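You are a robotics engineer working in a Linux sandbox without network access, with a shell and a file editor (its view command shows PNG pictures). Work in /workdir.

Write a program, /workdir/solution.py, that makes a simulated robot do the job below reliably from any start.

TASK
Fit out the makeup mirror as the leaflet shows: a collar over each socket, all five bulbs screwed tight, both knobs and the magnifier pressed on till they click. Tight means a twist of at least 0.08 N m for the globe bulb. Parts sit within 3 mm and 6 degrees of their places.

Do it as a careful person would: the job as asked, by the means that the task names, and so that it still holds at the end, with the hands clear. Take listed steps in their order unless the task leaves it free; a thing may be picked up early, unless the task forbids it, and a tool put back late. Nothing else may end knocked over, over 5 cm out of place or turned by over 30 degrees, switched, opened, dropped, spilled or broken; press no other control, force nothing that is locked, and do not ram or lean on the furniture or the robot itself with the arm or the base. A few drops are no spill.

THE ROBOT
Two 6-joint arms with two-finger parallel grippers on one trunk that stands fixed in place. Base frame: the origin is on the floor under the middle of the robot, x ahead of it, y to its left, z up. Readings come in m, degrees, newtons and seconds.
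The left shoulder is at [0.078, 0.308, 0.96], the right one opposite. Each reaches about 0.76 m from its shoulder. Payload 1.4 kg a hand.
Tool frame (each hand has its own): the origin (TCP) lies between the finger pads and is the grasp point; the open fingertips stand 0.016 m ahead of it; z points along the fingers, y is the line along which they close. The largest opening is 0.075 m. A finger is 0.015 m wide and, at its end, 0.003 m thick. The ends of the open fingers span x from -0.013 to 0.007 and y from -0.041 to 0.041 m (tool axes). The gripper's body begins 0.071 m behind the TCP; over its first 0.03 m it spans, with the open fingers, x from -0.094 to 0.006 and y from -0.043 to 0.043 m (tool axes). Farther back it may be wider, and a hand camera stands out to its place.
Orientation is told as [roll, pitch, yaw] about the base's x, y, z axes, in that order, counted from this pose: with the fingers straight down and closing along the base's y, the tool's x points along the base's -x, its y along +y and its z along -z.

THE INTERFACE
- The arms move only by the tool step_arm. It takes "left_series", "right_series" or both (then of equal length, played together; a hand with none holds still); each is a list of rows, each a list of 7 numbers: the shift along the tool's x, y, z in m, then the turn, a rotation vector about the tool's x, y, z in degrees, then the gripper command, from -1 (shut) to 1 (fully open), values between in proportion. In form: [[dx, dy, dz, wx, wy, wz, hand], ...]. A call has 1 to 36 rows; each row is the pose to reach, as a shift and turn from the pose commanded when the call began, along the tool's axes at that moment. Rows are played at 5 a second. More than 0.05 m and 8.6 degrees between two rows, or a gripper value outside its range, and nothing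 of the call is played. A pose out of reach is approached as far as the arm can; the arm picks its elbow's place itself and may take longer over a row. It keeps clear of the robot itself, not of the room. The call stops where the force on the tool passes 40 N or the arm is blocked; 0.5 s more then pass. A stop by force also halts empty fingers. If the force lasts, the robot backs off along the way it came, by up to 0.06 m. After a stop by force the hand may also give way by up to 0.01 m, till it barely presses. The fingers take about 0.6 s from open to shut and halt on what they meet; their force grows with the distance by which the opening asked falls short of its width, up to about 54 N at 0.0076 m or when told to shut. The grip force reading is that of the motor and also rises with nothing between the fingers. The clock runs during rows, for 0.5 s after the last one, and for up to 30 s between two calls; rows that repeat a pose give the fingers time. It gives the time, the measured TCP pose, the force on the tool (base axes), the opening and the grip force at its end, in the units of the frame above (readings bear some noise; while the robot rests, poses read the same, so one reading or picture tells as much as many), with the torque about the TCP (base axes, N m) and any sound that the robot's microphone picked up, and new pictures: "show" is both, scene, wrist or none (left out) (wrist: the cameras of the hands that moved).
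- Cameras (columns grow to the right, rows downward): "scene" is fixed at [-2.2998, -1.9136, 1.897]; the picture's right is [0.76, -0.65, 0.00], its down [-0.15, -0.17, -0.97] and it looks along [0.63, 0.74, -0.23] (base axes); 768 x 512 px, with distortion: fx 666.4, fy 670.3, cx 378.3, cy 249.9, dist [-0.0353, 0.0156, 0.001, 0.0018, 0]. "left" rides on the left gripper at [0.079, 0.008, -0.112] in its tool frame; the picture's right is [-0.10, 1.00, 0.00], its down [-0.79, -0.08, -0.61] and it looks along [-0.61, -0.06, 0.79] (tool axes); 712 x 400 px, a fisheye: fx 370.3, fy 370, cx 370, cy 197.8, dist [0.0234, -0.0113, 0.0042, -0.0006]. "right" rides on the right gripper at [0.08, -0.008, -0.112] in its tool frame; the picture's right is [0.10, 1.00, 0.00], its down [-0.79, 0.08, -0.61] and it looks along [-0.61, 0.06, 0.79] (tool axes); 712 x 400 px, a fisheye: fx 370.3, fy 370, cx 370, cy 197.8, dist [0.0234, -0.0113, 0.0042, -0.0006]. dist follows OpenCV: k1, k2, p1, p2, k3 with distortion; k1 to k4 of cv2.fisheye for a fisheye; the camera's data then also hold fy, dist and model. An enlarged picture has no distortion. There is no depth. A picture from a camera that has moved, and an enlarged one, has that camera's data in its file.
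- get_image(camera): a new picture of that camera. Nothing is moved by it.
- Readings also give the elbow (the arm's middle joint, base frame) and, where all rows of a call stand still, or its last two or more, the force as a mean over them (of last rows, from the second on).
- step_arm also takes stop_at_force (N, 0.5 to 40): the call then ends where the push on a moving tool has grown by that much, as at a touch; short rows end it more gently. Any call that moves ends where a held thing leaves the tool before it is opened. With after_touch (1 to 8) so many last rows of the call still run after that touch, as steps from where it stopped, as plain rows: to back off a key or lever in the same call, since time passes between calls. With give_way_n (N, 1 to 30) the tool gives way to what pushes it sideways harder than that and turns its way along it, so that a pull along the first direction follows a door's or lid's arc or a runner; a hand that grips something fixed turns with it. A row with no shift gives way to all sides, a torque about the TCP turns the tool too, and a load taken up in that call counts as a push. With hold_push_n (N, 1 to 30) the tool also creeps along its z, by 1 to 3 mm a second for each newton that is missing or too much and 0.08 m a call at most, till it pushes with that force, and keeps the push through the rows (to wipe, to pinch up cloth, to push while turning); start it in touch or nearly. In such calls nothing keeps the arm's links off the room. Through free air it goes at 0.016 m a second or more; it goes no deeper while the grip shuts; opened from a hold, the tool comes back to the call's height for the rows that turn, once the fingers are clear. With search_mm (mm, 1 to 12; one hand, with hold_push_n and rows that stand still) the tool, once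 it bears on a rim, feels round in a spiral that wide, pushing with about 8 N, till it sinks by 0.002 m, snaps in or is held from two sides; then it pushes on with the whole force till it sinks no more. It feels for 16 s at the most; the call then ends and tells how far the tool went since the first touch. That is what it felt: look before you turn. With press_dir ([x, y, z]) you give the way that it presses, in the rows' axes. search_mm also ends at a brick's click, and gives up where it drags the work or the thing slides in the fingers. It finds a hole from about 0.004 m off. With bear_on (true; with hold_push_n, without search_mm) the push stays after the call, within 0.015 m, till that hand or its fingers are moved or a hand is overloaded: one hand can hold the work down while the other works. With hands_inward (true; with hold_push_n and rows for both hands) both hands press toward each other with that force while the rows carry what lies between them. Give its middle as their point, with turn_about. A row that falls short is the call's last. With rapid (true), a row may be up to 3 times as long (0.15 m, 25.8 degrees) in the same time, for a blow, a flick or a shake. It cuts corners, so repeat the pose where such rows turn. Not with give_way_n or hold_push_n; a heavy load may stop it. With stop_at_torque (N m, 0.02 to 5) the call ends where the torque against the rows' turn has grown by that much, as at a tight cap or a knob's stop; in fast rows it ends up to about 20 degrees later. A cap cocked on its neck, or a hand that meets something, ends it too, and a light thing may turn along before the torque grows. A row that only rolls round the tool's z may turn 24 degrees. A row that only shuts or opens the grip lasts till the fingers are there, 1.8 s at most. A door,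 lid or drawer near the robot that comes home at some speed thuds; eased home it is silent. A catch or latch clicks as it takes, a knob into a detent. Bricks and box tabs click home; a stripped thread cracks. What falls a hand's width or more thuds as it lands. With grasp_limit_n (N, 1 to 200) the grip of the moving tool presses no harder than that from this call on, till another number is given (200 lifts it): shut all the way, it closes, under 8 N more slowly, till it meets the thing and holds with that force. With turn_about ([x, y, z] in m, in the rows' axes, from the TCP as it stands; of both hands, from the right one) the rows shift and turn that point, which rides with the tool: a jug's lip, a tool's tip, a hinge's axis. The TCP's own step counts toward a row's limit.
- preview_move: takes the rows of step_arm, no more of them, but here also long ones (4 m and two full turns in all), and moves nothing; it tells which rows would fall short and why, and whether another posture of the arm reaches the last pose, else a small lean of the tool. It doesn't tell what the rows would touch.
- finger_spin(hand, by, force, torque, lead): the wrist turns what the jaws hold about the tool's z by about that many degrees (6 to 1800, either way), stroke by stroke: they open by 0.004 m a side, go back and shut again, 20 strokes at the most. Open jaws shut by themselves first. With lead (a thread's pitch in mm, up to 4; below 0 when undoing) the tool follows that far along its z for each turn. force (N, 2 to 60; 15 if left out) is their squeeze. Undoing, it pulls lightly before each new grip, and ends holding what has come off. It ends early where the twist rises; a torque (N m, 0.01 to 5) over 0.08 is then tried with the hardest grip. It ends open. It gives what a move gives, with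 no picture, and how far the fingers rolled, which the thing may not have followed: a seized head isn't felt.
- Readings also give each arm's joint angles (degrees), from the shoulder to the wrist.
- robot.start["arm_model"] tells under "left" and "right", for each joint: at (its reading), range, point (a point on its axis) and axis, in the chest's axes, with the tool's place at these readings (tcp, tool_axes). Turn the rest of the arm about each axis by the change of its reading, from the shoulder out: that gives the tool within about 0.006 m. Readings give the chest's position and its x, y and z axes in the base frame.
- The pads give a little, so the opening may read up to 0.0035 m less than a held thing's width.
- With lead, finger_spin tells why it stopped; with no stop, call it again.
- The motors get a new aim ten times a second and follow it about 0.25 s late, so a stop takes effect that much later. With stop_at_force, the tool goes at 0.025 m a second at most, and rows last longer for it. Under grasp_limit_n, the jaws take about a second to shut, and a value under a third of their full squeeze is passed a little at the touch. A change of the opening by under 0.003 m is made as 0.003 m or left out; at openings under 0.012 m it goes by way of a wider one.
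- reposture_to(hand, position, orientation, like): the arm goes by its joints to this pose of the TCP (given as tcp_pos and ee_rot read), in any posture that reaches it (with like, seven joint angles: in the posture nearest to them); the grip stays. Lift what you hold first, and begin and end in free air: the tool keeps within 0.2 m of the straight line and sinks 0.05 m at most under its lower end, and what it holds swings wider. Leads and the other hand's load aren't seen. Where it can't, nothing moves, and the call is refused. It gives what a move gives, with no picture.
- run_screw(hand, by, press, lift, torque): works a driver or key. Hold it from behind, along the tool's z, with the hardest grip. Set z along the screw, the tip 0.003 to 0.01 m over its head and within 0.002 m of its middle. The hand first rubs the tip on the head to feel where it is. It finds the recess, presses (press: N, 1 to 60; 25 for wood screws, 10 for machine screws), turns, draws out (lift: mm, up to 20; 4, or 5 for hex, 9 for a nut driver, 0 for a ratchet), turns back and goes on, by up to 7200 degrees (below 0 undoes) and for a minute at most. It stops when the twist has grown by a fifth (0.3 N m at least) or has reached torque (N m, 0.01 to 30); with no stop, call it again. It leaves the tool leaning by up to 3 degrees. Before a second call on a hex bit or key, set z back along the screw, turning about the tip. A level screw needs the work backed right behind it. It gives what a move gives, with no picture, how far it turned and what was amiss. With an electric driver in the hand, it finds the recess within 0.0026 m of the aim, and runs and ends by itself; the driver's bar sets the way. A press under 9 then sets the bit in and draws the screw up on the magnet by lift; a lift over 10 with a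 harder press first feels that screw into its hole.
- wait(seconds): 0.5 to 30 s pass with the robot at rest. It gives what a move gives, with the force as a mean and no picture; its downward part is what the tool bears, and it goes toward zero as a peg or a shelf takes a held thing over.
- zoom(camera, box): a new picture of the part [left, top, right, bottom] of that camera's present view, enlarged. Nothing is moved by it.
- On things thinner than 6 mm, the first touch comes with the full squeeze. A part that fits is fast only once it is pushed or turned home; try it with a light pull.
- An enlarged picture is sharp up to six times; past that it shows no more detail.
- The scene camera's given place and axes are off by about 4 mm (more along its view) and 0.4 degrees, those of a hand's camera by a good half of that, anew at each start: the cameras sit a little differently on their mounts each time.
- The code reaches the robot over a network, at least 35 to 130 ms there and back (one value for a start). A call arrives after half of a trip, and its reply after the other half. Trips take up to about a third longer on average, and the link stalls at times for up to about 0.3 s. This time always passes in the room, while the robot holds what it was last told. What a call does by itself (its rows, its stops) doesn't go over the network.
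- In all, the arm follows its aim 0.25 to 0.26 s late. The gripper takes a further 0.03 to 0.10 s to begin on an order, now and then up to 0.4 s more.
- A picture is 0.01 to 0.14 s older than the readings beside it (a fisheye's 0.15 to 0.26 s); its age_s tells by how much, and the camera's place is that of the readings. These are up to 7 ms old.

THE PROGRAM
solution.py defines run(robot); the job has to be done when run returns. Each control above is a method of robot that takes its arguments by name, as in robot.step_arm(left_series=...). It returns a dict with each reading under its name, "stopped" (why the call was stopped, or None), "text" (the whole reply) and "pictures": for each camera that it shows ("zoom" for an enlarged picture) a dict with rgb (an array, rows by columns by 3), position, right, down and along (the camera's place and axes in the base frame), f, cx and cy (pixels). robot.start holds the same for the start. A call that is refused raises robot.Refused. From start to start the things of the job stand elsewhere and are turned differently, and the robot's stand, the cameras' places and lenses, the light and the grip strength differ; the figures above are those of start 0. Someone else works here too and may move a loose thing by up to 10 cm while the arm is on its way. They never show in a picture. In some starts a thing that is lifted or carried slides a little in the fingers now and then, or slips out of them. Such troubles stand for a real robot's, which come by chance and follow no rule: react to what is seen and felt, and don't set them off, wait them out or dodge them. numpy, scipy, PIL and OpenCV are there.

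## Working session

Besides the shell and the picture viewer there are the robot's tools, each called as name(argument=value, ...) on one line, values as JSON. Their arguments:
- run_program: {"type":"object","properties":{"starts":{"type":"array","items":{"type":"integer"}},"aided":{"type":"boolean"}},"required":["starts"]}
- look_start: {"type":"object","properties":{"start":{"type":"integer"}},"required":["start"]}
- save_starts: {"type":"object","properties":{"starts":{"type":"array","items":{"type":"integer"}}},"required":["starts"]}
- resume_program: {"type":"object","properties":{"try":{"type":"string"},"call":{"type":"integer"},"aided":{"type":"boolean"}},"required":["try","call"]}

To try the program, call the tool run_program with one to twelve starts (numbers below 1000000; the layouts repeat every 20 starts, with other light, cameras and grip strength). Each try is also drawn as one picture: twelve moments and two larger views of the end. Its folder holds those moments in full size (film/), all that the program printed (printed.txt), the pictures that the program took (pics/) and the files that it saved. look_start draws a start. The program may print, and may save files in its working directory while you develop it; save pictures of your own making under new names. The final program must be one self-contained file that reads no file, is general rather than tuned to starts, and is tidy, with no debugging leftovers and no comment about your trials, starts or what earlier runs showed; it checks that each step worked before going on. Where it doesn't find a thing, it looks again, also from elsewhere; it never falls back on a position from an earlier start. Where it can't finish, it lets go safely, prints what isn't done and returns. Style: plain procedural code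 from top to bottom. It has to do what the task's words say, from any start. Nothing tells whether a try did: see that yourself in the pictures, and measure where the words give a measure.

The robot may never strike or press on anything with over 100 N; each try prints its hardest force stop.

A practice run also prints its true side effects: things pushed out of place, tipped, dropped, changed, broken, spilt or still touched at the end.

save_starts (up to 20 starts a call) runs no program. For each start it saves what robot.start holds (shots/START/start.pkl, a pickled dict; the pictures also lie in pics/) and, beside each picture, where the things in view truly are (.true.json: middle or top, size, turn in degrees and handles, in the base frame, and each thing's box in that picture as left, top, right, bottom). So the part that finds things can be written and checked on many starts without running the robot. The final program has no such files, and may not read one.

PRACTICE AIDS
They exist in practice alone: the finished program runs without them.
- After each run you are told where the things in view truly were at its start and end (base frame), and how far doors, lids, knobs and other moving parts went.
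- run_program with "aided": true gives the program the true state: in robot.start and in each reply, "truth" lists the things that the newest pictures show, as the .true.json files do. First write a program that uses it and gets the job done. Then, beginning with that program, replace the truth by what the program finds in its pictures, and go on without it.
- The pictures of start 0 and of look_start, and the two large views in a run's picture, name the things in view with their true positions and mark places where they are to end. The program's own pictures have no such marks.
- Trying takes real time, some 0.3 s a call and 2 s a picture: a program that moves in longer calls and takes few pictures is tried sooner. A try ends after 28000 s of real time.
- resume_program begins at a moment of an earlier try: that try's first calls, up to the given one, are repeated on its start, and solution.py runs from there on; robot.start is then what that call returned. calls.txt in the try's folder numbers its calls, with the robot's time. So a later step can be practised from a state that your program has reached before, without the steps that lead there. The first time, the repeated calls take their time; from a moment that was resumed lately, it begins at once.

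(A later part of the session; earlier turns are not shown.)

run_program(starts=[202,204,217,218,219,220,221,223,226,227,232,235])

```text
start 202: the program ran to its end; ended at 1966 s after 1062 calls; force stops 0; side effects: none; picture: runs/027_start202/film.png
truly, at the start (base frame, m): makeup mirror frame middle [0.639, -0.025, 0.769], turned -90.0 degrees; bulb collar middle [0.474, 0.155, 0.755], turned -90.0 degrees; bulb collar middle [0.474, 0.225, 0.755], turned -90.0 degrees; bulb collar middle [0.544, 0.225, 0.755], turned -90.0 degrees; bulb collar middle [0.475, 0.295, 0.755], turned -90.0 degrees; bulb collar middle [0.544, 0.155, 0.755], turned -90.0 degrees; globe bulb middle [0.476, -0.211, 0.784], turned -90.0 degrees; globe bulb middle [0.476, -0.275, 0.784], turned -90.0 degrees; globe bulb middle [0.476, -0.339, 0.784], turned -90.0 degrees; globe bulb middle [0.54, -0.243, 0.784], turned -90.0 degrees; globe bulb middle [0.54, -0.307, 0.784], turned -90.0 degrees; dimmer knob middle [0.473, -0.41, 0.757], turned -90.0 degrees; dimmer knob middle [0.533, -0.41, 0.757], turned -90.0 degrees; round magnifier middle [0.55, 0.305, 0.757], turned -90.0 degrees; bulb holder middle [0.508, -0.275, 0.758], turned -90.0 degrees
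truly, at the end (base frame, m): makeup mirror frame middle [0.64, -0.026, 0.769], turned -90.0 degrees; bulb collar middle [0.756, -0.025, 0.781], turned -103.0 degrees; bulb collar middle [0.69, -0.123, 0.781], turned -123.0 degrees; bulb collar middle [0.579, 0.073, 0.781], turned -115.0 degrees; bulb collar middle [0.689, 0.073, 0.781], turned -128.0 degrees; bulb collar middle [0.58, -0.123, 0.781], turned -125.0 degrees; globe bulb middle [0.69, 0.073, 0.806], turned -60.0 degrees; globe bulb middle [0.757, -0.025, 0.806], turned -64.0 degrees; globe bulb middle [0.69, -0.123, 0.806], turned -61.0 degrees; globe bulb middle [0.58, 0.072, 0.806], turned -52.0 degrees; globe bulb middle [0.58, -0.124, 0.806], turned -63.0 degrees; dimmer knob middle [0.52, 0.014, 0.783], turned -35.0 degrees; dimmer knob middle [0.52, -0.066, 0.783], turned -46.0 degrees; round magnifier middle [0.588, -0.056, 0.784], turned -130.0 degrees; bulb holder middle [0.502, -0.276, 0.758], turned -91.0 degrees; red t-shirt middle [0.703, 0.564, 0.784], its own corners (two of the hem, then the upper outer ends) [[0.71, 0.47, 0.743], [0.684, 0.574, 0.742], [0.831, 0.483, 0.752], [0.643, 0.495, 0.741]], the middle of its top edge [0.734, 0.674, 0.745], 12% lying open
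Trying again: the collar is not where it was seen.
All parts are fitted.

start 204: the program ran to its end; ended at 1917 s after 1047 calls; force stops 0; side effects: none; picture: runs/027_start204/film.png
truly, at the start (base frame, m): makeup mirror frame middle [0.647, -0.037, 0.769], turned -92.0 degrees; bulb collar middle [0.487, 0.147, 0.755], turned -92.0 degrees; bulb collar middle [0.489, 0.217, 0.755], turned -92.0 degrees; bulb collar middle [0.559, 0.215, 0.755], turned -92.0 degrees; bulb collar middle [0.491, 0.287, 0.755], turned -92.0 degrees; bulb collar middle [0.557, 0.145, 0.755], turned -92.0 degrees; globe bulb middle [0.48, -0.219, 0.784], turned -92.0 degrees; globe bulb middle [0.478, -0.283, 0.784], turned -92.0 degrees; globe bulb middle [0.476, -0.347, 0.784], turned -92.0 degrees; globe bulb middle [0.543, -0.252, 0.784], turned -92.0 degrees; globe bulb middle [0.541, -0.316, 0.784], turned -92.0 degrees; dimmer knob middle [0.471, -0.417, 0.757], turned -92.0 degrees; dimmer knob middle [0.531, -0.419, 0.757], turned -92.0 degrees; round magnifier middle [0.566, 0.295, 0.757], turned -92.0 degrees; bulb holder middle [0.51, -0.284, 0.758], turned -92.0 degrees; blue felt board middle [0.622, -0.037, 0.744], turned -92.0 degrees
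truly, at the end (base frame, m): makeup mirror frame middle [0.651, -0.036, 0.769], turned -90.0 degrees; bulb collar middle [0.767, -0.036, 0.781], turned -102.0 degrees; bulb collar middle [0.7, -0.133, 0.781], turned -121.0 degrees; bulb collar middle [0.59, 0.062, 0.781], turned -112.0 degrees; bulb collar middle [0.7, 0.062, 0.781], turned -120.0 degrees; bulb collar middle [0.59, -0.133, 0.781], turned -122.0 degrees; globe bulb middle [0.701, 0.062, 0.806], turned -59.0 degrees; globe bulb middle [0.768, -0.036, 0.806], turned -63.0 degrees; globe bulb middle [0.701, -0.134, 0.806], turned -61.0 degrees; globe bulb middle [0.591, 0.062, 0.806], turned -51.0 degrees; globe bulb middle [0.591, -0.134, 0.806], turned -62.0 degrees; dimmer knob middle [0.531, 0.004, 0.783], turned -36.0 degrees; dimmer knob middle [0.531, -0.076, 0.783], turned -45.0 degrees; round magnifier middle [0.599, -0.066, 0.784], turned -127.0 degrees; bulb holder middle [0.503, -0.284, 0.758], turned -92.0 degrees
All parts are fitted.

start 217: the program ran to its end; ended at 1994 s after 1108 calls; force stops 0; side effects: none; picture: runs/027_start217/film.png
truly, at the start (base frame, m): makeup mirror frame middle [0.64, -0.01, 0.769], turned -90.0 degrees; bulb collar middle [0.475, 0.17, 0.755], turned -90.0 degrees; bulb collar middle [0.475, 0.24, 0.755], turned -90.0 degrees; bulb collar middle [0.545, 0.24, 0.755], turned -90.0 degrees; bulb collar middle [0.475, 0.31, 0.755], turned -90.0 degrees; bulb collar middle [0.545, 0.17, 0.755], turned -90.0 degrees; globe bulb middle [0.478, -0.196, 0.784], turned -90.0 degrees; globe bulb middle [0.478, -0.26, 0.784], turned -90.0 degrees; globe bulb middle [0.478, -0.324, 0.784], turned -90.0 degrees; globe bulb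 middle [0.542, -0.228, 0.784], turned -90.0 degrees; globe bulb middle [0.542, -0.292, 0.784], turned -90.0 degrees; dimmer knob middle [0.475, -0.395, 0.757], turned -90.0 degrees; dimmer knob middle [0.535, -0.395, 0.757], turned -90.0 degrees; round magnifier middle [0.55, 0.32, 0.757], turned -90.0 degrees; bulb holder middle [0.51, -0.26, 0.758], turned -90.0 degrees
truly, at the end (base frame, m): makeup mirror frame middle [0.644, -0.016, 0.769], turned -93.0 degrees; bulb collar middle [0.761, -0.022, 0.781], turned -108.0 degrees; bulb collar middle [0.688, -0.116, 0.781], turned -127.0 degrees; bulb collar middle [0.589, 0.086, 0.781], turned -119.0 degrees; bulb collar middle [0.699, 0.079, 0.781], turned -121.0 degrees; bulb collar middle [0.578, -0.11, 0.781], turned -129.0 degrees; globe bulb middle [0.7, 0.079, 0.806], turned -65.0 degrees; globe bulb middle [0.761, -0.022, 0.806], turned -68.0 degrees; globe bulb middle [0.689, -0.116, 0.806], turned -66.0 degrees; globe bulb middle [0.579, -0.11, 0.806], turned -75.0 degrees; globe bulb middle [0.59, 0.086, 0.806], turned -48.0 degrees; dimmer knob middle [0.527, 0.031, 0.783], turned -41.0 degrees; dimmer knob middle [0.522, -0.049, 0.783], turned -50.0 degrees; round magnifier middle [0.591, -0.043, 0.784], turned -134.0 degrees; bulb holder middle [0.501, -0.261, 0.758], turned -90.0 degrees
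All parts are fitted.

start 218: the program ran to its end; ended at 2042 s after 1118 calls; force stops 0; side effects: none; picture: runs/027_start218/film.png
truly, at the start (base frame, m): makeup mirror frame middle [0.64, -0.01, 0.769], turned -90.0 degrees; bulb collar middle [0.475, 0.17, 0.755], turned -90.0 degrees; bulb collar middle [0.475, 0.24, 0.755], turned -90.0 degrees; bulb collar middle [0.545, 0.24, 0.755], turned -90.0 degrees; bulb collar middle [0.475, 0.31, 0.755], turned -90.0 degrees; bulb collar middle [0.545, 0.17, 0.755], turned -90.0 degrees; globe bulb middle [0.478, -0.196, 0.784], turned -90.0 degrees; globe bulb middle [0.478, -0.26, 0.784], turned -90.0 degrees; globe bulb middle [0.478, -0.324, 0.784], turned -90.0 degrees; globe bulb middle [0.542, -0.228, 0.784], turned -90.0 degrees; globe bulb middle [0.542, -0.292, 0.784], turned -90.0 degrees; dimmer knob middle [0.475, -0.395, 0.757], turned -90.0 degrees; dimmer knob middle [0.535, -0.395, 0.757], turned -90.0 degrees; round magnifier middle [0.55, 0.32, 0.757], turned -90.0 degrees; bulb holder middle [0.51, -0.26, 0.758], turned -90.0 degrees
truly, at the end (base frame, m): makeup mirror frame middle [0.645, -0.018, 0.769], turned -92.0 degrees; bulb collar middle [0.762, -0.021, 0.781], turned -106.0 degrees; bulb collar middle [0.692, -0.117, 0.781], turned -125.0 degrees; bulb collar middle [0.588, 0.082, 0.781], turned -114.0 degrees; bulb collar middle [0.697, 0.079, 0.781], turned -119.0 degrees; bulb collar middle [0.582, -0.114, 0.781], turned -127.0 degrees; globe bulb middle [0.698, 0.079, 0.806], turned -65.0 degrees; globe bulb middle [0.762, -0.021, 0.806], turned -69.0 degrees; globe bulb middle [0.692, -0.117, 0.806], turned -65.0 degrees; globe bulb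 middle [0.582, -0.114, 0.806], turned -74.0 degrees; globe bulb middle [0.588, 0.082, 0.806], turned -47.0 degrees; dimmer knob middle [0.526, 0.026, 0.783], turned -39.0 degrees; dimmer knob middle [0.524, -0.054, 0.783], turned -64.0 degrees; round magnifier middle [0.592, -0.046, 0.784], turned -132.0 degrees; bulb holder middle [0.501, -0.261, 0.758], turned -90.0 degrees
Trying again: the knob is not where it was seen.
All parts are fitted.

start 219: the program ran to its end; ended at 2001 s after 1064 calls; force stops 0; side effects: none; picture: runs/027_start219/film.png
truly, at the start (base frame, m): makeup mirror frame middle [0.64, -0.01, 0.769], turned -90.0 degrees; bulb collar middle [0.475, 0.17, 0.755], turned -90.0 degrees; bulb collar middle [0.475, 0.24, 0.755], turned -90.0 degrees; bulb collar middle [0.545, 0.24, 0.755], turned -90.0 degrees; bulb collar middle [0.475, 0.31, 0.755], turned -90.0 degrees; bulb collar middle [0.545, 0.17, 0.755], turned -90.0 degrees; globe bulb middle [0.478, -0.196, 0.784], turned -90.0 degrees; globe bulb middle [0.478, -0.26, 0.784], turned -90.0 degrees; globe bulb middle [0.478, -0.324, 0.784], turned -90.0 degrees; globe bulb middle [0.542, -0.228, 0.784], turned -90.0 degrees; globe bulb middle [0.542, -0.292, 0.784], turned -90.0 degrees; dimmer knob middle [0.475, -0.395, 0.757], turned -90.0 degrees; dimmer knob middle [0.535, -0.395, 0.757], turned -90.0 degrees; round magnifier middle [0.55, 0.32, 0.757], turned -90.0 degrees
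truly, at the end (base frame, m): makeup mirror frame middle [0.645, -0.013, 0.769], turned -92.0 degrees; bulb collar middle [0.762, -0.017, 0.781], turned -106.0 degrees; bulb collar middle [0.691, -0.113, 0.781], turned -126.0 degrees; bulb collar middle [0.588, 0.087, 0.781], turned -117.0 degrees; bulb collar middle [0.698, 0.084, 0.781], turned -120.0 degrees; bulb collar middle [0.582, -0.108, 0.781], turned -128.0 degrees; globe bulb middle [0.699, 0.084, 0.806], turned -65.0 degrees; globe bulb middle [0.762, -0.017, 0.806], turned -69.0 degrees; globe bulb middle [0.692, -0.112, 0.806], turned -65.0 degrees; globe bulb middle [0.582, -0.108, 0.806], turned -75.0 degrees; globe bulb middle [0.589, 0.088, 0.806], turned -48.0 degrees; dimmer knob middle [0.527, 0.032, 0.783], turned -40.0 degrees; dimmer knob middle [0.524, -0.048, 0.783], turned -49.0 degrees; round magnifier middle [0.592, -0.041, 0.784], turned -132.0 degrees; bulb holder middle [0.506, -0.261, 0.758], turned -90.0 degrees
All parts are fitted.

start 220: the program ran to its end; ended at 1966 s after 1061 calls; force stops 0; side effects: none; picture: runs/027_start220/film.png
truly, at the start (base frame, m): makeup mirror frame middle [0.64, -0.01, 0.769], turned -90.0 degrees; bulb collar middle [0.475, 0.17, 0.755], turned -90.0 degrees; bulb collar middle [0.475, 0.24, 0.755], turned -90.0 degrees; bulb collar middle [0.545, 0.24, 0.755], turned -90.0 degrees; bulb collar middle [0.475, 0.31, 0.755], turned -90.0 degrees; bulb collar middle [0.545, 0.17, 0.755], turned -90.0 degrees; globe bulb middle [0.478, -0.196, 0.784], turned -90.0 degrees; globe bulb middle [0.478, -0.26, 0.784], turned -90.0 degrees; globe bulb middle [0.478, -0.324, 0.784], turned -90.0 degrees; globe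 bulb middle [0.542, -0.228, 0.784], turned -90.0 degrees; globe bulb middle [0.542, -0.292, 0.784], turned -90.0 degrees; dimmer knob middle [0.475, -0.395, 0.757], turned -90.0 degrees; dimmer knob middle [0.535, -0.395, 0.757], turned -90.0 degrees; round magnifier middle [0.55, 0.32, 0.757], turned -90.0 degrees; bulb holder middle [0.51, -0.26, 0.758], turned -90.0 degrees
truly, at the end (base frame, m): makeup mirror frame middle [0.645, -0.015, 0.769], turned -93.0 degrees; bulb collar middle [0.761, -0.02, 0.781], turned -107.0 degrees; bulb collar middle [0.69, -0.114, 0.781], turned -127.0 degrees; bulb collar middle [0.58, -0.109, 0.781], turned -136.0 degrees; bulb collar middle [0.589, 0.086, 0.781], turned -120.0 degrees; bulb collar middle [0.699, 0.081, 0.781], turned -104.0 degrees; globe bulb middle [0.7, 0.081, 0.806], turned -66.0 degrees; globe bulb middle [0.762, -0.02, 0.806], turned -70.0 degrees; globe bulb middle [0.69, -0.115, 0.806], turned -61.0 degrees; globe bulb middle [0.58, -0.11, 0.806], turned -76.0 degrees; globe bulb middle [0.59, 0.086, 0.806], turned -49.0 degrees; dimmer knob middle [0.527, 0.031, 0.783], turned -41.0 degrees; dimmer knob middle [0.523, -0.049, 0.783], turned -50.0 degrees; round magnifier middle [0.592, -0.042, 0.784], turned -133.0 degrees; bulb holder middle [0.5, -0.261, 0.758], turned -91.0 degrees
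Trying again: the collar is not where it was seen.
All parts are fitted.

start 221: the program ran to its end; ended at 1904 s after 1041 calls; force stops 0; side effects: none; picture: runs/027_start221/film.png
truly, at the start (base frame, m): makeup mirror frame middle [0.64, -0.01, 0.769], turned -90.0 degrees; bulb collar middle [0.475, 0.17, 0.755], turned -90.0 degrees; bulb collar middle [0.475, 0.24, 0.755], turned -90.0 degrees; bulb collar middle [0.545, 0.24, 0.755], turned -90.0 degrees; bulb collar middle [0.475, 0.31, 0.755], turned -90.0 degrees; bulb collar middle [0.545, 0.17, 0.755], turned -90.0 degrees; globe bulb middle [0.478, -0.196, 0.784], turned -90.0 degrees; globe bulb middle [0.478, -0.26, 0.784], turned -90.0 degrees; globe bulb middle [0.478, -0.324, 0.784], turned -90.0 degrees; globe bulb middle [0.542, -0.228, 0.784], turned -90.0 degrees; globe bulb middle [0.542, -0.292, 0.784], turned -90.0 degrees; dimmer knob middle [0.475, -0.395, 0.757], turned -90.0 degrees; dimmer knob middle [0.535, -0.395, 0.757], turned -90.0 degrees; round magnifier middle [0.55, 0.32, 0.757], turned -90.0 degrees; bulb holder middle [0.51, -0.26, 0.758], turned -90.0 degrees
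truly, at the end (base frame, m): makeup mirror frame middle [0.645, -0.013, 0.769], turned -92.0 degrees; bulb collar middle [0.762, -0.017, 0.781], turned -105.0 degrees; bulb collar middle [0.691, -0.113, 0.781], turned -125.0 degrees; bulb collar middle [0.588, 0.087, 0.781], turned -116.0 degrees; bulb collar middle [0.698, 0.083, 0.781], turned -118.0 degrees; bulb collar middle [0.581, -0.109, 0.781], turned -126.0 degrees; globe bulb middle [0.698, 0.083, 0.806], turned -64.0 degrees; globe bulb middle [0.762, -0.017, 0.806], turned -67.0 degrees; globe bulb middle [0.692, -0.113, 0.806], turned -63.0 degrees; globe bulb middle [0.582, -0.109, 0.806], turned -73.0 degrees; globe bulb middle [0.588, 0.087, 0.806], turned -48.0 degrees; dimmer knob middle [0.527, 0.031, 0.783], turned -40.0 degrees; dimmer knob middle [0.524, -0.049, 0.783], turned -48.0 degrees; round magnifier middle [0.592, -0.042, 0.784], turned -131.0 degrees; bulb holder middle [0.503, -0.261, 0.758], turned -90.0 degrees
Trying again: the bulb is not where it was seen.
All parts are fitted.

start 223: the program ran to its end; ended at 1971 s after 1107 calls; force stops 0; side effects: none; picture: runs/027_start223/film.png
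truly, at the start (base frame, m): makeup mirror frame middle [0.64, -0.01, 0.769], turned -90.0 degrees; bulb collar middle [0.475, 0.17, 0.755], turned -90.0 degrees; bulb collar middle [0.475, 0.24, 0.755], turned -90.0 degrees; bulb collar middle [0.545, 0.24, 0.755], turned -90.0 degrees; bulb collar middle [0.475, 0.31, 0.755], turned -90.0 degrees; bulb collar middle [0.545, 0.17, 0.755], turned -90.0 degrees; globe bulb middle [0.478, -0.196, 0.784], turned -90.0 degrees; globe bulb middle [0.478, -0.26, 0.784], turned -90.0 degrees; globe bulb middle [0.478, -0.324, 0.784], turned -90.0 degrees; globe bulb middle [0.542, -0.228, 0.784], turned -90.0 degrees; globe bulb middle [0.542, -0.292, 0.784], turned -90.0 degrees; dimmer knob middle [0.475, -0.395, 0.757], turned -90.0 degrees; dimmer knob middle [0.535, -0.395, 0.757], turned -90.0 degrees; round magnifier middle [0.55, 0.32, 0.757], turned -90.0 degrees; bulb holder middle [0.51, -0.26, 0.758], turned -90.0 degrees
truly, at the end (base frame, m): makeup mirror frame middle [0.644, -0.013, 0.769], turned -93.0 degrees; bulb collar middle [0.76, -0.019, 0.781], turned -108.0 degrees; bulb collar middle [0.688, -0.113, 0.781], turned -127.0 degrees; bulb collar middle [0.588, 0.088, 0.781], turned -119.0 degrees; bulb collar middle [0.698, 0.082, 0.781], turned -120.0 degrees; bulb collar middle [0.578, -0.108, 0.781], turned -129.0 degrees; globe bulb middle [0.698, 0.082, 0.806], turned -66.0 degrees; globe bulb middle [0.76, -0.019, 0.806], turned -69.0 degrees; globe bulb middle [0.689, -0.114, 0.806], turned -66.0 degrees; globe bulb middle [0.579, -0.108, 0.806], turned -78.0 degrees; globe bulb middle [0.588, 0.088, 0.806], turned -49.0 degrees; dimmer knob middle [0.526, 0.033, 0.783], turned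 -42.0 degrees; dimmer knob middle [0.522, -0.047, 0.783], turned -51.0 degrees; round magnifier middle [0.59, -0.041, 0.784], turned -133.0 degrees; bulb holder middle [0.503, -0.261, 0.758], turned -91.0 degrees
All parts are fitted.

start 226: the program ran to its end; ended at 1957 s after 1035 calls; force stops 0; side effects: none; picture: runs/027_start226/film.png
truly, at the start (base frame, m): makeup mirror frame middle [0.64, -0.01, 0.769], turned -90.0 degrees; bulb collar middle [0.475, 0.17, 0.755], turned -90.0 degrees; bulb collar middle [0.475, 0.24, 0.755], turned -90.0 degrees; bulb collar middle [0.545, 0.24, 0.755], turned -90.0 degrees; bulb collar middle [0.475, 0.31, 0.755], turned -90.0 degrees; bulb collar middle [0.545, 0.17, 0.755], turned -90.0 degrees; globe bulb middle [0.478, -0.196, 0.784], turned -90.0 degrees; globe bulb middle [0.478, -0.26, 0.784], turned -90.0 degrees; globe bulb middle [0.478, -0.324, 0.784], turned -90.0 degrees; globe bulb middle [0.542, -0.228, 0.784], turned -90.0 degrees; globe bulb middle [0.542, -0.292, 0.784], turned -90.0 degrees; dimmer knob middle [0.475, -0.395, 0.757], turned -90.0 degrees; dimmer knob middle [0.535, -0.395, 0.757], turned -90.0 degrees; round magnifier middle [0.55, 0.32, 0.757], turned -90.0 degrees; bulb holder middle [0.51, -0.26, 0.758], turned -90.0 degrees
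truly, at the end (base frame, m): makeup mirror frame middle [0.642, -0.012, 0.769], turned -92.0 degrees; bulb collar middle [0.758, -0.016, 0.781], turned -107.0 degrees; bulb collar middle [0.688, -0.112, 0.781], turned -127.0 degrees; bulb collar middle [0.584, 0.088, 0.781], turned -118.0 degrees; bulb collar middle [0.694, 0.084, 0.781], turned -120.0 degrees; bulb collar middle [0.578, -0.107, 0.781], turned -128.0 degrees; globe bulb middle [0.695, 0.084, 0.806], turned -64.0 degrees; globe bulb middle [0.758, -0.016, 0.806], turned -68.0 degrees; globe bulb middle [0.688, -0.112, 0.806], turned -64.0 degrees; globe bulb middle [0.578, -0.108, 0.806], turned -77.0 degrees; globe bulb middle [0.585, 0.088, 0.806], turned -48.0 degrees; dimmer knob middle [0.523, 0.032, 0.783], turned -40.0 degrees; dimmer knob middle [0.52, -0.048, 0.783], turned -48.0 degrees; round magnifier middle [0.589, -0.04, 0.784], turned -134.0 degrees; bulb holder middle [0.499, -0.261, 0.758], turned -91.0 degrees; red t-shirt middle [0.703, 0.564, 0.784], its own corners (two of the hem, then the upper outer ends) [[0.71, 0.47, 0.743], [0.684, 0.574, 0.742], [0.831, 0.483, 0.752], [0.643, 0.495, 0.741]], the middle of its top edge [0.734, 0.674, 0.745], 12% lying open
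All parts are fitted.

start 227: the program ran to its end; ended at 1975 s after 1052 calls; force stops 0; side effects: none; picture: runs/027_start227/film.png
truly, at the start (base frame, m): makeup mirror frame middle [0.64, -0.01, 0.769], turned -90.0 degrees; bulb collar middle [0.475, 0.17, 0.755], turned -90.0 degrees; bulb collar middle [0.475, 0.24, 0.755], turned -90.0 degrees; bulb collar middle [0.545, 0.24, 0.755], turned -90.0 degrees; bulb collar middle [0.475, 0.31, 0.755], turned -90.0 degrees; bulb collar middle [0.545, 0.17, 0.755], turned -90.0 degrees; globe bulb middle [0.478, -0.196, 0.784], turned -90.0 degrees; globe bulb middle [0.478, -0.26, 0.784], turned -90.0 degrees; globe bulb middle [0.478, -0.324, 0.784], turned -90.0 degrees; globe bulb middle [0.542, -0.228, 0.784], turned -90.0 degrees; globe bulb middle [0.542, -0.292, 0.784], turned -90.0 degrees; dimmer knob middle [0.475, -0.395, 0.757], turned -90.0 degrees; dimmer knob middle [0.535, -0.395, 0.757], turned -90.0 degrees; round magnifier middle [0.55, 0.32, 0.757], turned -90.0 degrees; bulb holder middle [0.51, -0.26, 0.758], turned -90.0 degrees
truly, at the end (base frame, m): makeup mirror frame middle [0.644, -0.016, 0.769], turned -93.0 degrees; bulb collar middle [0.761, -0.021, 0.781], turned -108.0 degrees; bulb collar middle [0.689, -0.117, 0.781], turned -120.0 degrees; bulb collar middle [0.589, 0.085, 0.781], turned -117.0 degrees; bulb collar middle [0.698, 0.079, 0.781], turned -120.0 degrees; bulb collar middle [0.579, -0.111, 0.781], turned -128.0 degrees; globe bulb middle [0.699, 0.079, 0.806], turned -63.0 degrees; globe bulb middle [0.761, -0.022, 0.806], turned -70.0 degrees; globe bulb middle [0.689, -0.116, 0.806], turned -64.0 degrees; globe bulb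 middle [0.579, -0.111, 0.806], turned -75.0 degrees; globe bulb middle [0.589, 0.085, 0.806], turned -46.0 degrees; dimmer knob middle [0.526, 0.03, 0.783], turned -39.0 degrees; dimmer knob middle [0.522, -0.05, 0.783], turned -48.0 degrees; round magnifier middle [0.591, -0.044, 0.784], turned -132.0 degrees; bulb holder middle [0.499, -0.261, 0.758], turned -90.0 degrees; red t-shirt middle [0.703, 0.564, 0.784], its own corners (two of the hem, then the upper outer ends) [[0.71, 0.47, 0.743], [0.684, 0.574, 0.742], [0.831, 0.483, 0.752], [0.643, 0.495, 0.741]], the middle of its top edge [0.734, 0.674, 0.745], 12% lying open
All parts are fitted.

start 232: the program ran to its end; ended at 2050 s after 1087 calls; force stops 0; side effects: none; picture: runs/027_start232/film.png
truly, at the start (base frame, m): makeup mirror frame middle [0.647, -0.029, 0.769], turned -91.0 degrees; bulb collar middle [0.485, 0.154, 0.755], turned -91.0 degrees; bulb collar middle [0.487, 0.224, 0.755], turned -91.0 degrees; bulb collar middle [0.557, 0.223, 0.755], turned -91.0 degrees; bulb collar middle [0.488, 0.294, 0.755], turned -91.0 degrees; bulb collar middle [0.555, 0.153, 0.755], turned -91.0 degrees; globe bulb middle [0.481, -0.212, 0.784], turned -91.0 degrees; globe bulb middle [0.479, -0.276, 0.784], turned -91.0 degrees; globe bulb middle [0.478, -0.339, 0.784], turned -91.0 degrees; globe bulb middle [0.544, -0.245, 0.784], turned -91.0 degrees; globe bulb middle [0.543, -0.309, 0.784], turned -91.0 degrees; dimmer knob middle [0.474, -0.41, 0.757], turned -91.0 degrees; dimmer knob middle [0.534, -0.412, 0.757], turned -91.0 degrees; round magnifier middle [0.563, 0.303, 0.757], turned -91.0 degrees
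truly, at the end (base frame, m): makeup mirror frame middle [0.653, -0.034, 0.769], turned -92.0 degrees; bulb collar middle [0.769, -0.039, 0.781], turned -105.0 degrees; bulb collar middle [0.698, -0.134, 0.781], turned -124.0 degrees; bulb collar middle [0.597, 0.067, 0.781], turned -115.0 degrees; bulb collar middle [0.706, 0.062, 0.781], turned -117.0 degrees; bulb collar middle [0.588, -0.128, 0.781], turned -126.0 degrees; globe bulb middle [0.707, 0.062, 0.806], turned -63.0 degrees; globe bulb middle [0.769, -0.039, 0.806], turned -65.0 degrees; globe bulb middle [0.698, -0.134, 0.806], turned -62.0 degrees; globe bulb middle [0.588, -0.129, 0.806], turned -71.0 degrees; globe bulb middle [0.597, 0.067, 0.806], turned -46.0 degrees; dimmer knob middle [0.534, 0.012, 0.783], turned -39.0 degrees; dimmer knob middle [0.531, -0.068, 0.783], turned -48.0 degrees; round magnifier middle [0.599, -0.061, 0.784], turned -130.0 degrees; bulb holder middle [0.506, -0.277, 0.758], turned -91.0 degrees
All parts are fitted.

start 235: the program ran to its end; ended at 2071 s after 1074 calls; force stops 0; side effects: none; picture: runs/027_start235/film.png
truly, at the start (base frame, m): makeup mirror frame middle [0.64, -0.01, 0.769], turned -90.0 degrees; bulb collar middle [0.475, 0.17, 0.755], turned -90.0 degrees; bulb collar middle [0.475, 0.24, 0.755], turned -90.0 degrees; bulb collar middle [0.545, 0.24, 0.755], turned -90.0 degrees; bulb collar middle [0.475, 0.31, 0.755], turned -90.0 degrees; bulb collar middle [0.545, 0.17, 0.755], turned -90.0 degrees; globe bulb middle [0.478, -0.196, 0.784], turned -90.0 degrees; globe bulb middle [0.478, -0.26, 0.784], turned -90.0 degrees; globe bulb middle [0.478, -0.324, 0.784], turned -90.0 degrees; globe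 bulb middle [0.542, -0.228, 0.784], turned -90.0 degrees; globe bulb middle [0.542, -0.292, 0.784], turned -90.0 degrees; dimmer knob middle [0.475, -0.395, 0.757], turned -90.0 degrees; dimmer knob middle [0.535, -0.395, 0.757], turned -90.0 degrees; round magnifier middle [0.55, 0.32, 0.757], turned -90.0 degrees; bulb holder middle [0.51, -0.26, 0.758], turned -90.0 degrees
truly, at the end (base frame, m): makeup mirror frame middle [0.645, -0.015, 0.769], turned -93.0 degrees; bulb collar middle [0.762, -0.023, 0.781], turned -108.0 degrees; bulb collar middle [0.689, -0.116, 0.781], turned -128.0 degrees; bulb collar middle [0.59, 0.086, 0.781], turned -119.0 degrees; bulb collar middle [0.7, 0.079, 0.781], turned -121.0 degrees; bulb collar middle [0.579, -0.11, 0.781], turned -129.0 degrees; globe bulb middle [0.701, 0.079, 0.806], turned -66.0 degrees; globe bulb middle [0.762, -0.022, 0.806], turned -69.0 degrees; globe bulb middle [0.689, -0.116, 0.806], turned -66.0 degrees; globe bulb middle [0.579, -0.11, 0.806], turned -75.0 degrees; globe bulb middle [0.591, 0.086, 0.806], turned -48.0 degrees; dimmer knob middle [0.527, 0.032, 0.783], turned -40.0 degrees; dimmer knob middle [0.523, -0.048, 0.783], turned -49.0 degrees; round magnifier middle [0.591, -0.042, 0.784], turned -134.0 degrees; bulb holder middle [0.504, -0.261, 0.758], turned -89.0 degrees
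All parts are fitted.
```

```bash
cd /workdir; ls; ls dev dev/src; wc -l dev/src/*
```

```text
__pycache__
dev
pics
runs
shots
solution.py
start0
dev:
ba.pkl
base.py
build.sh
cam.py
ed.py
empty.py
f1.py
f2.py
f3.py
final.sh
geo.py
kin.py
lg.sh
lib.py
m_drag.py
m_e1.py
m_e2.py
m_e3.py
m_e4.py
m_e5.py
m_fing.py
m_full.py
m_leaf.py
m_none.py
mem.sh
mont.py
moved.py
sm.sh
sol_024.py
src
src_v1
src_v2
t1.py
t10.py
t11.py
t12.py
t13.py
t14.py
t2.py
t3.py
t4.py
t5.py
t6.py
t7.py
t8.py
t9.py
undef.py
vw.py

dev/src:
00_head.py
10_arm.py
20_see.py
30_frame.py
35_parts.py
40_move.py
50_handle.py
60_shift.py
80_start.py
90_dbg.py
  166 dev/src/00_head.py
  180 dev/src/10_arm.py
  153 dev/src/20_see.py
  134 dev/src/30_frame.py
  193 dev/src/35_parts.py
  140 dev/src/40_move.py
  276 dev/src/50_handle.py
  124 dev/src/60_shift.py
   72 dev/src/80_start.py
   55 dev/src/90_dbg.py
 1493 total
```

```bash
cd /workdir; cat dev/final.sh; cat dev/build.sh; cat dev/sm.sh; cat dev/lg.sh; cat dev/ed.py; ls runs 2>/dev/null | tail -30
```

```text
#!/bin/bash
# builds the clean solution
cd /workdir; cat dev/src/[0-8]*.py | grep -v '#dbg$' > solution.py; python3 -m py_compile solution.py; python3 -m pyflakes solution.py 2>/dev/null; wc -l solution.py
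#!/bin/bash
# usage: build.sh mainfile
cd /workdir; cat dev/src/[0-8]*.py dev/src/90_dbg.py dev/$1 > solution.py; cat dev/src/[0-8]*.py dev/src/90_dbg.py > dev/lib.py; python3 -m py_compile solution.py
#!/bin/bash
# compact summary of a run
/workdir/dev/lg.sh $1 | grep -E "====|lowered|!!|MISHAP|NOT|frame \[|plan|miss|ALL DONE|Error|Mishap|stroke" | awk '/====/{printf "\n%d %s %s %s:", $1,$3,$4,$5; n=0; next} /plan/{printf " L%s/%s", $(NF-4), $(NF-2); next} /MISHAP/{printf " <%s>", substr($0,8,110); next} / miss /{printf "m"; next} /lowered/{match($0,/\[[^]]*\]/); printf " %s", substr($0,RSTART,RLENGTH); next} /snap/{printf " snap"; next} /stroke/{n++; next} /torque grew/{printf " T%d", n; next} / frame /{printf " F%s,%s,%s", substr($3,2,5),substr($4,1,6),substr($6,1,4); next} {printf " <%s>", substr($0,8,90)}'; echo
#!/bin/bash
# usage: lg.sh [run] ; prints dbg without pose lines
d=$(ls -d /workdir/runs/${1}* | tail -1)
grep -vE "UNSETTLED|view [0-9]|frame fit|  twist|spot|  \. [lr] " $d/dbg.txt | cut -c1-${W:-170}
def sub(path, old, new, count=1):
    path='/workdir/dev/src/'+path
    s=open(path).read()
    assert old in s, (path, old[:60])
    open(path,'w').write(s.replace(old,new) if count==0 else s.replace(old,new,count))
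def between(path, a, b, new):
    path='/workdir/dev/src/'+path
    s=open(path).read(); i=s.index(a); j=s.index(b,i) if b else len(s)
    open(path,'w').write(s[:i]+new+s[j:])
023_start0
023_start1
023_start4
023_start5
023_start6
023_start7
024_start10
024_start11
024_start12
024_start13
024_start14
024_start15
024_start16
024_start5
024_start8
024_start9
025_start3
026_start102
027_start202
027_start204
027_start217
027_start218
027_start219
027_start220
027_start221
027_start223
027_start226
027_start227
027_start232
027_start235
```

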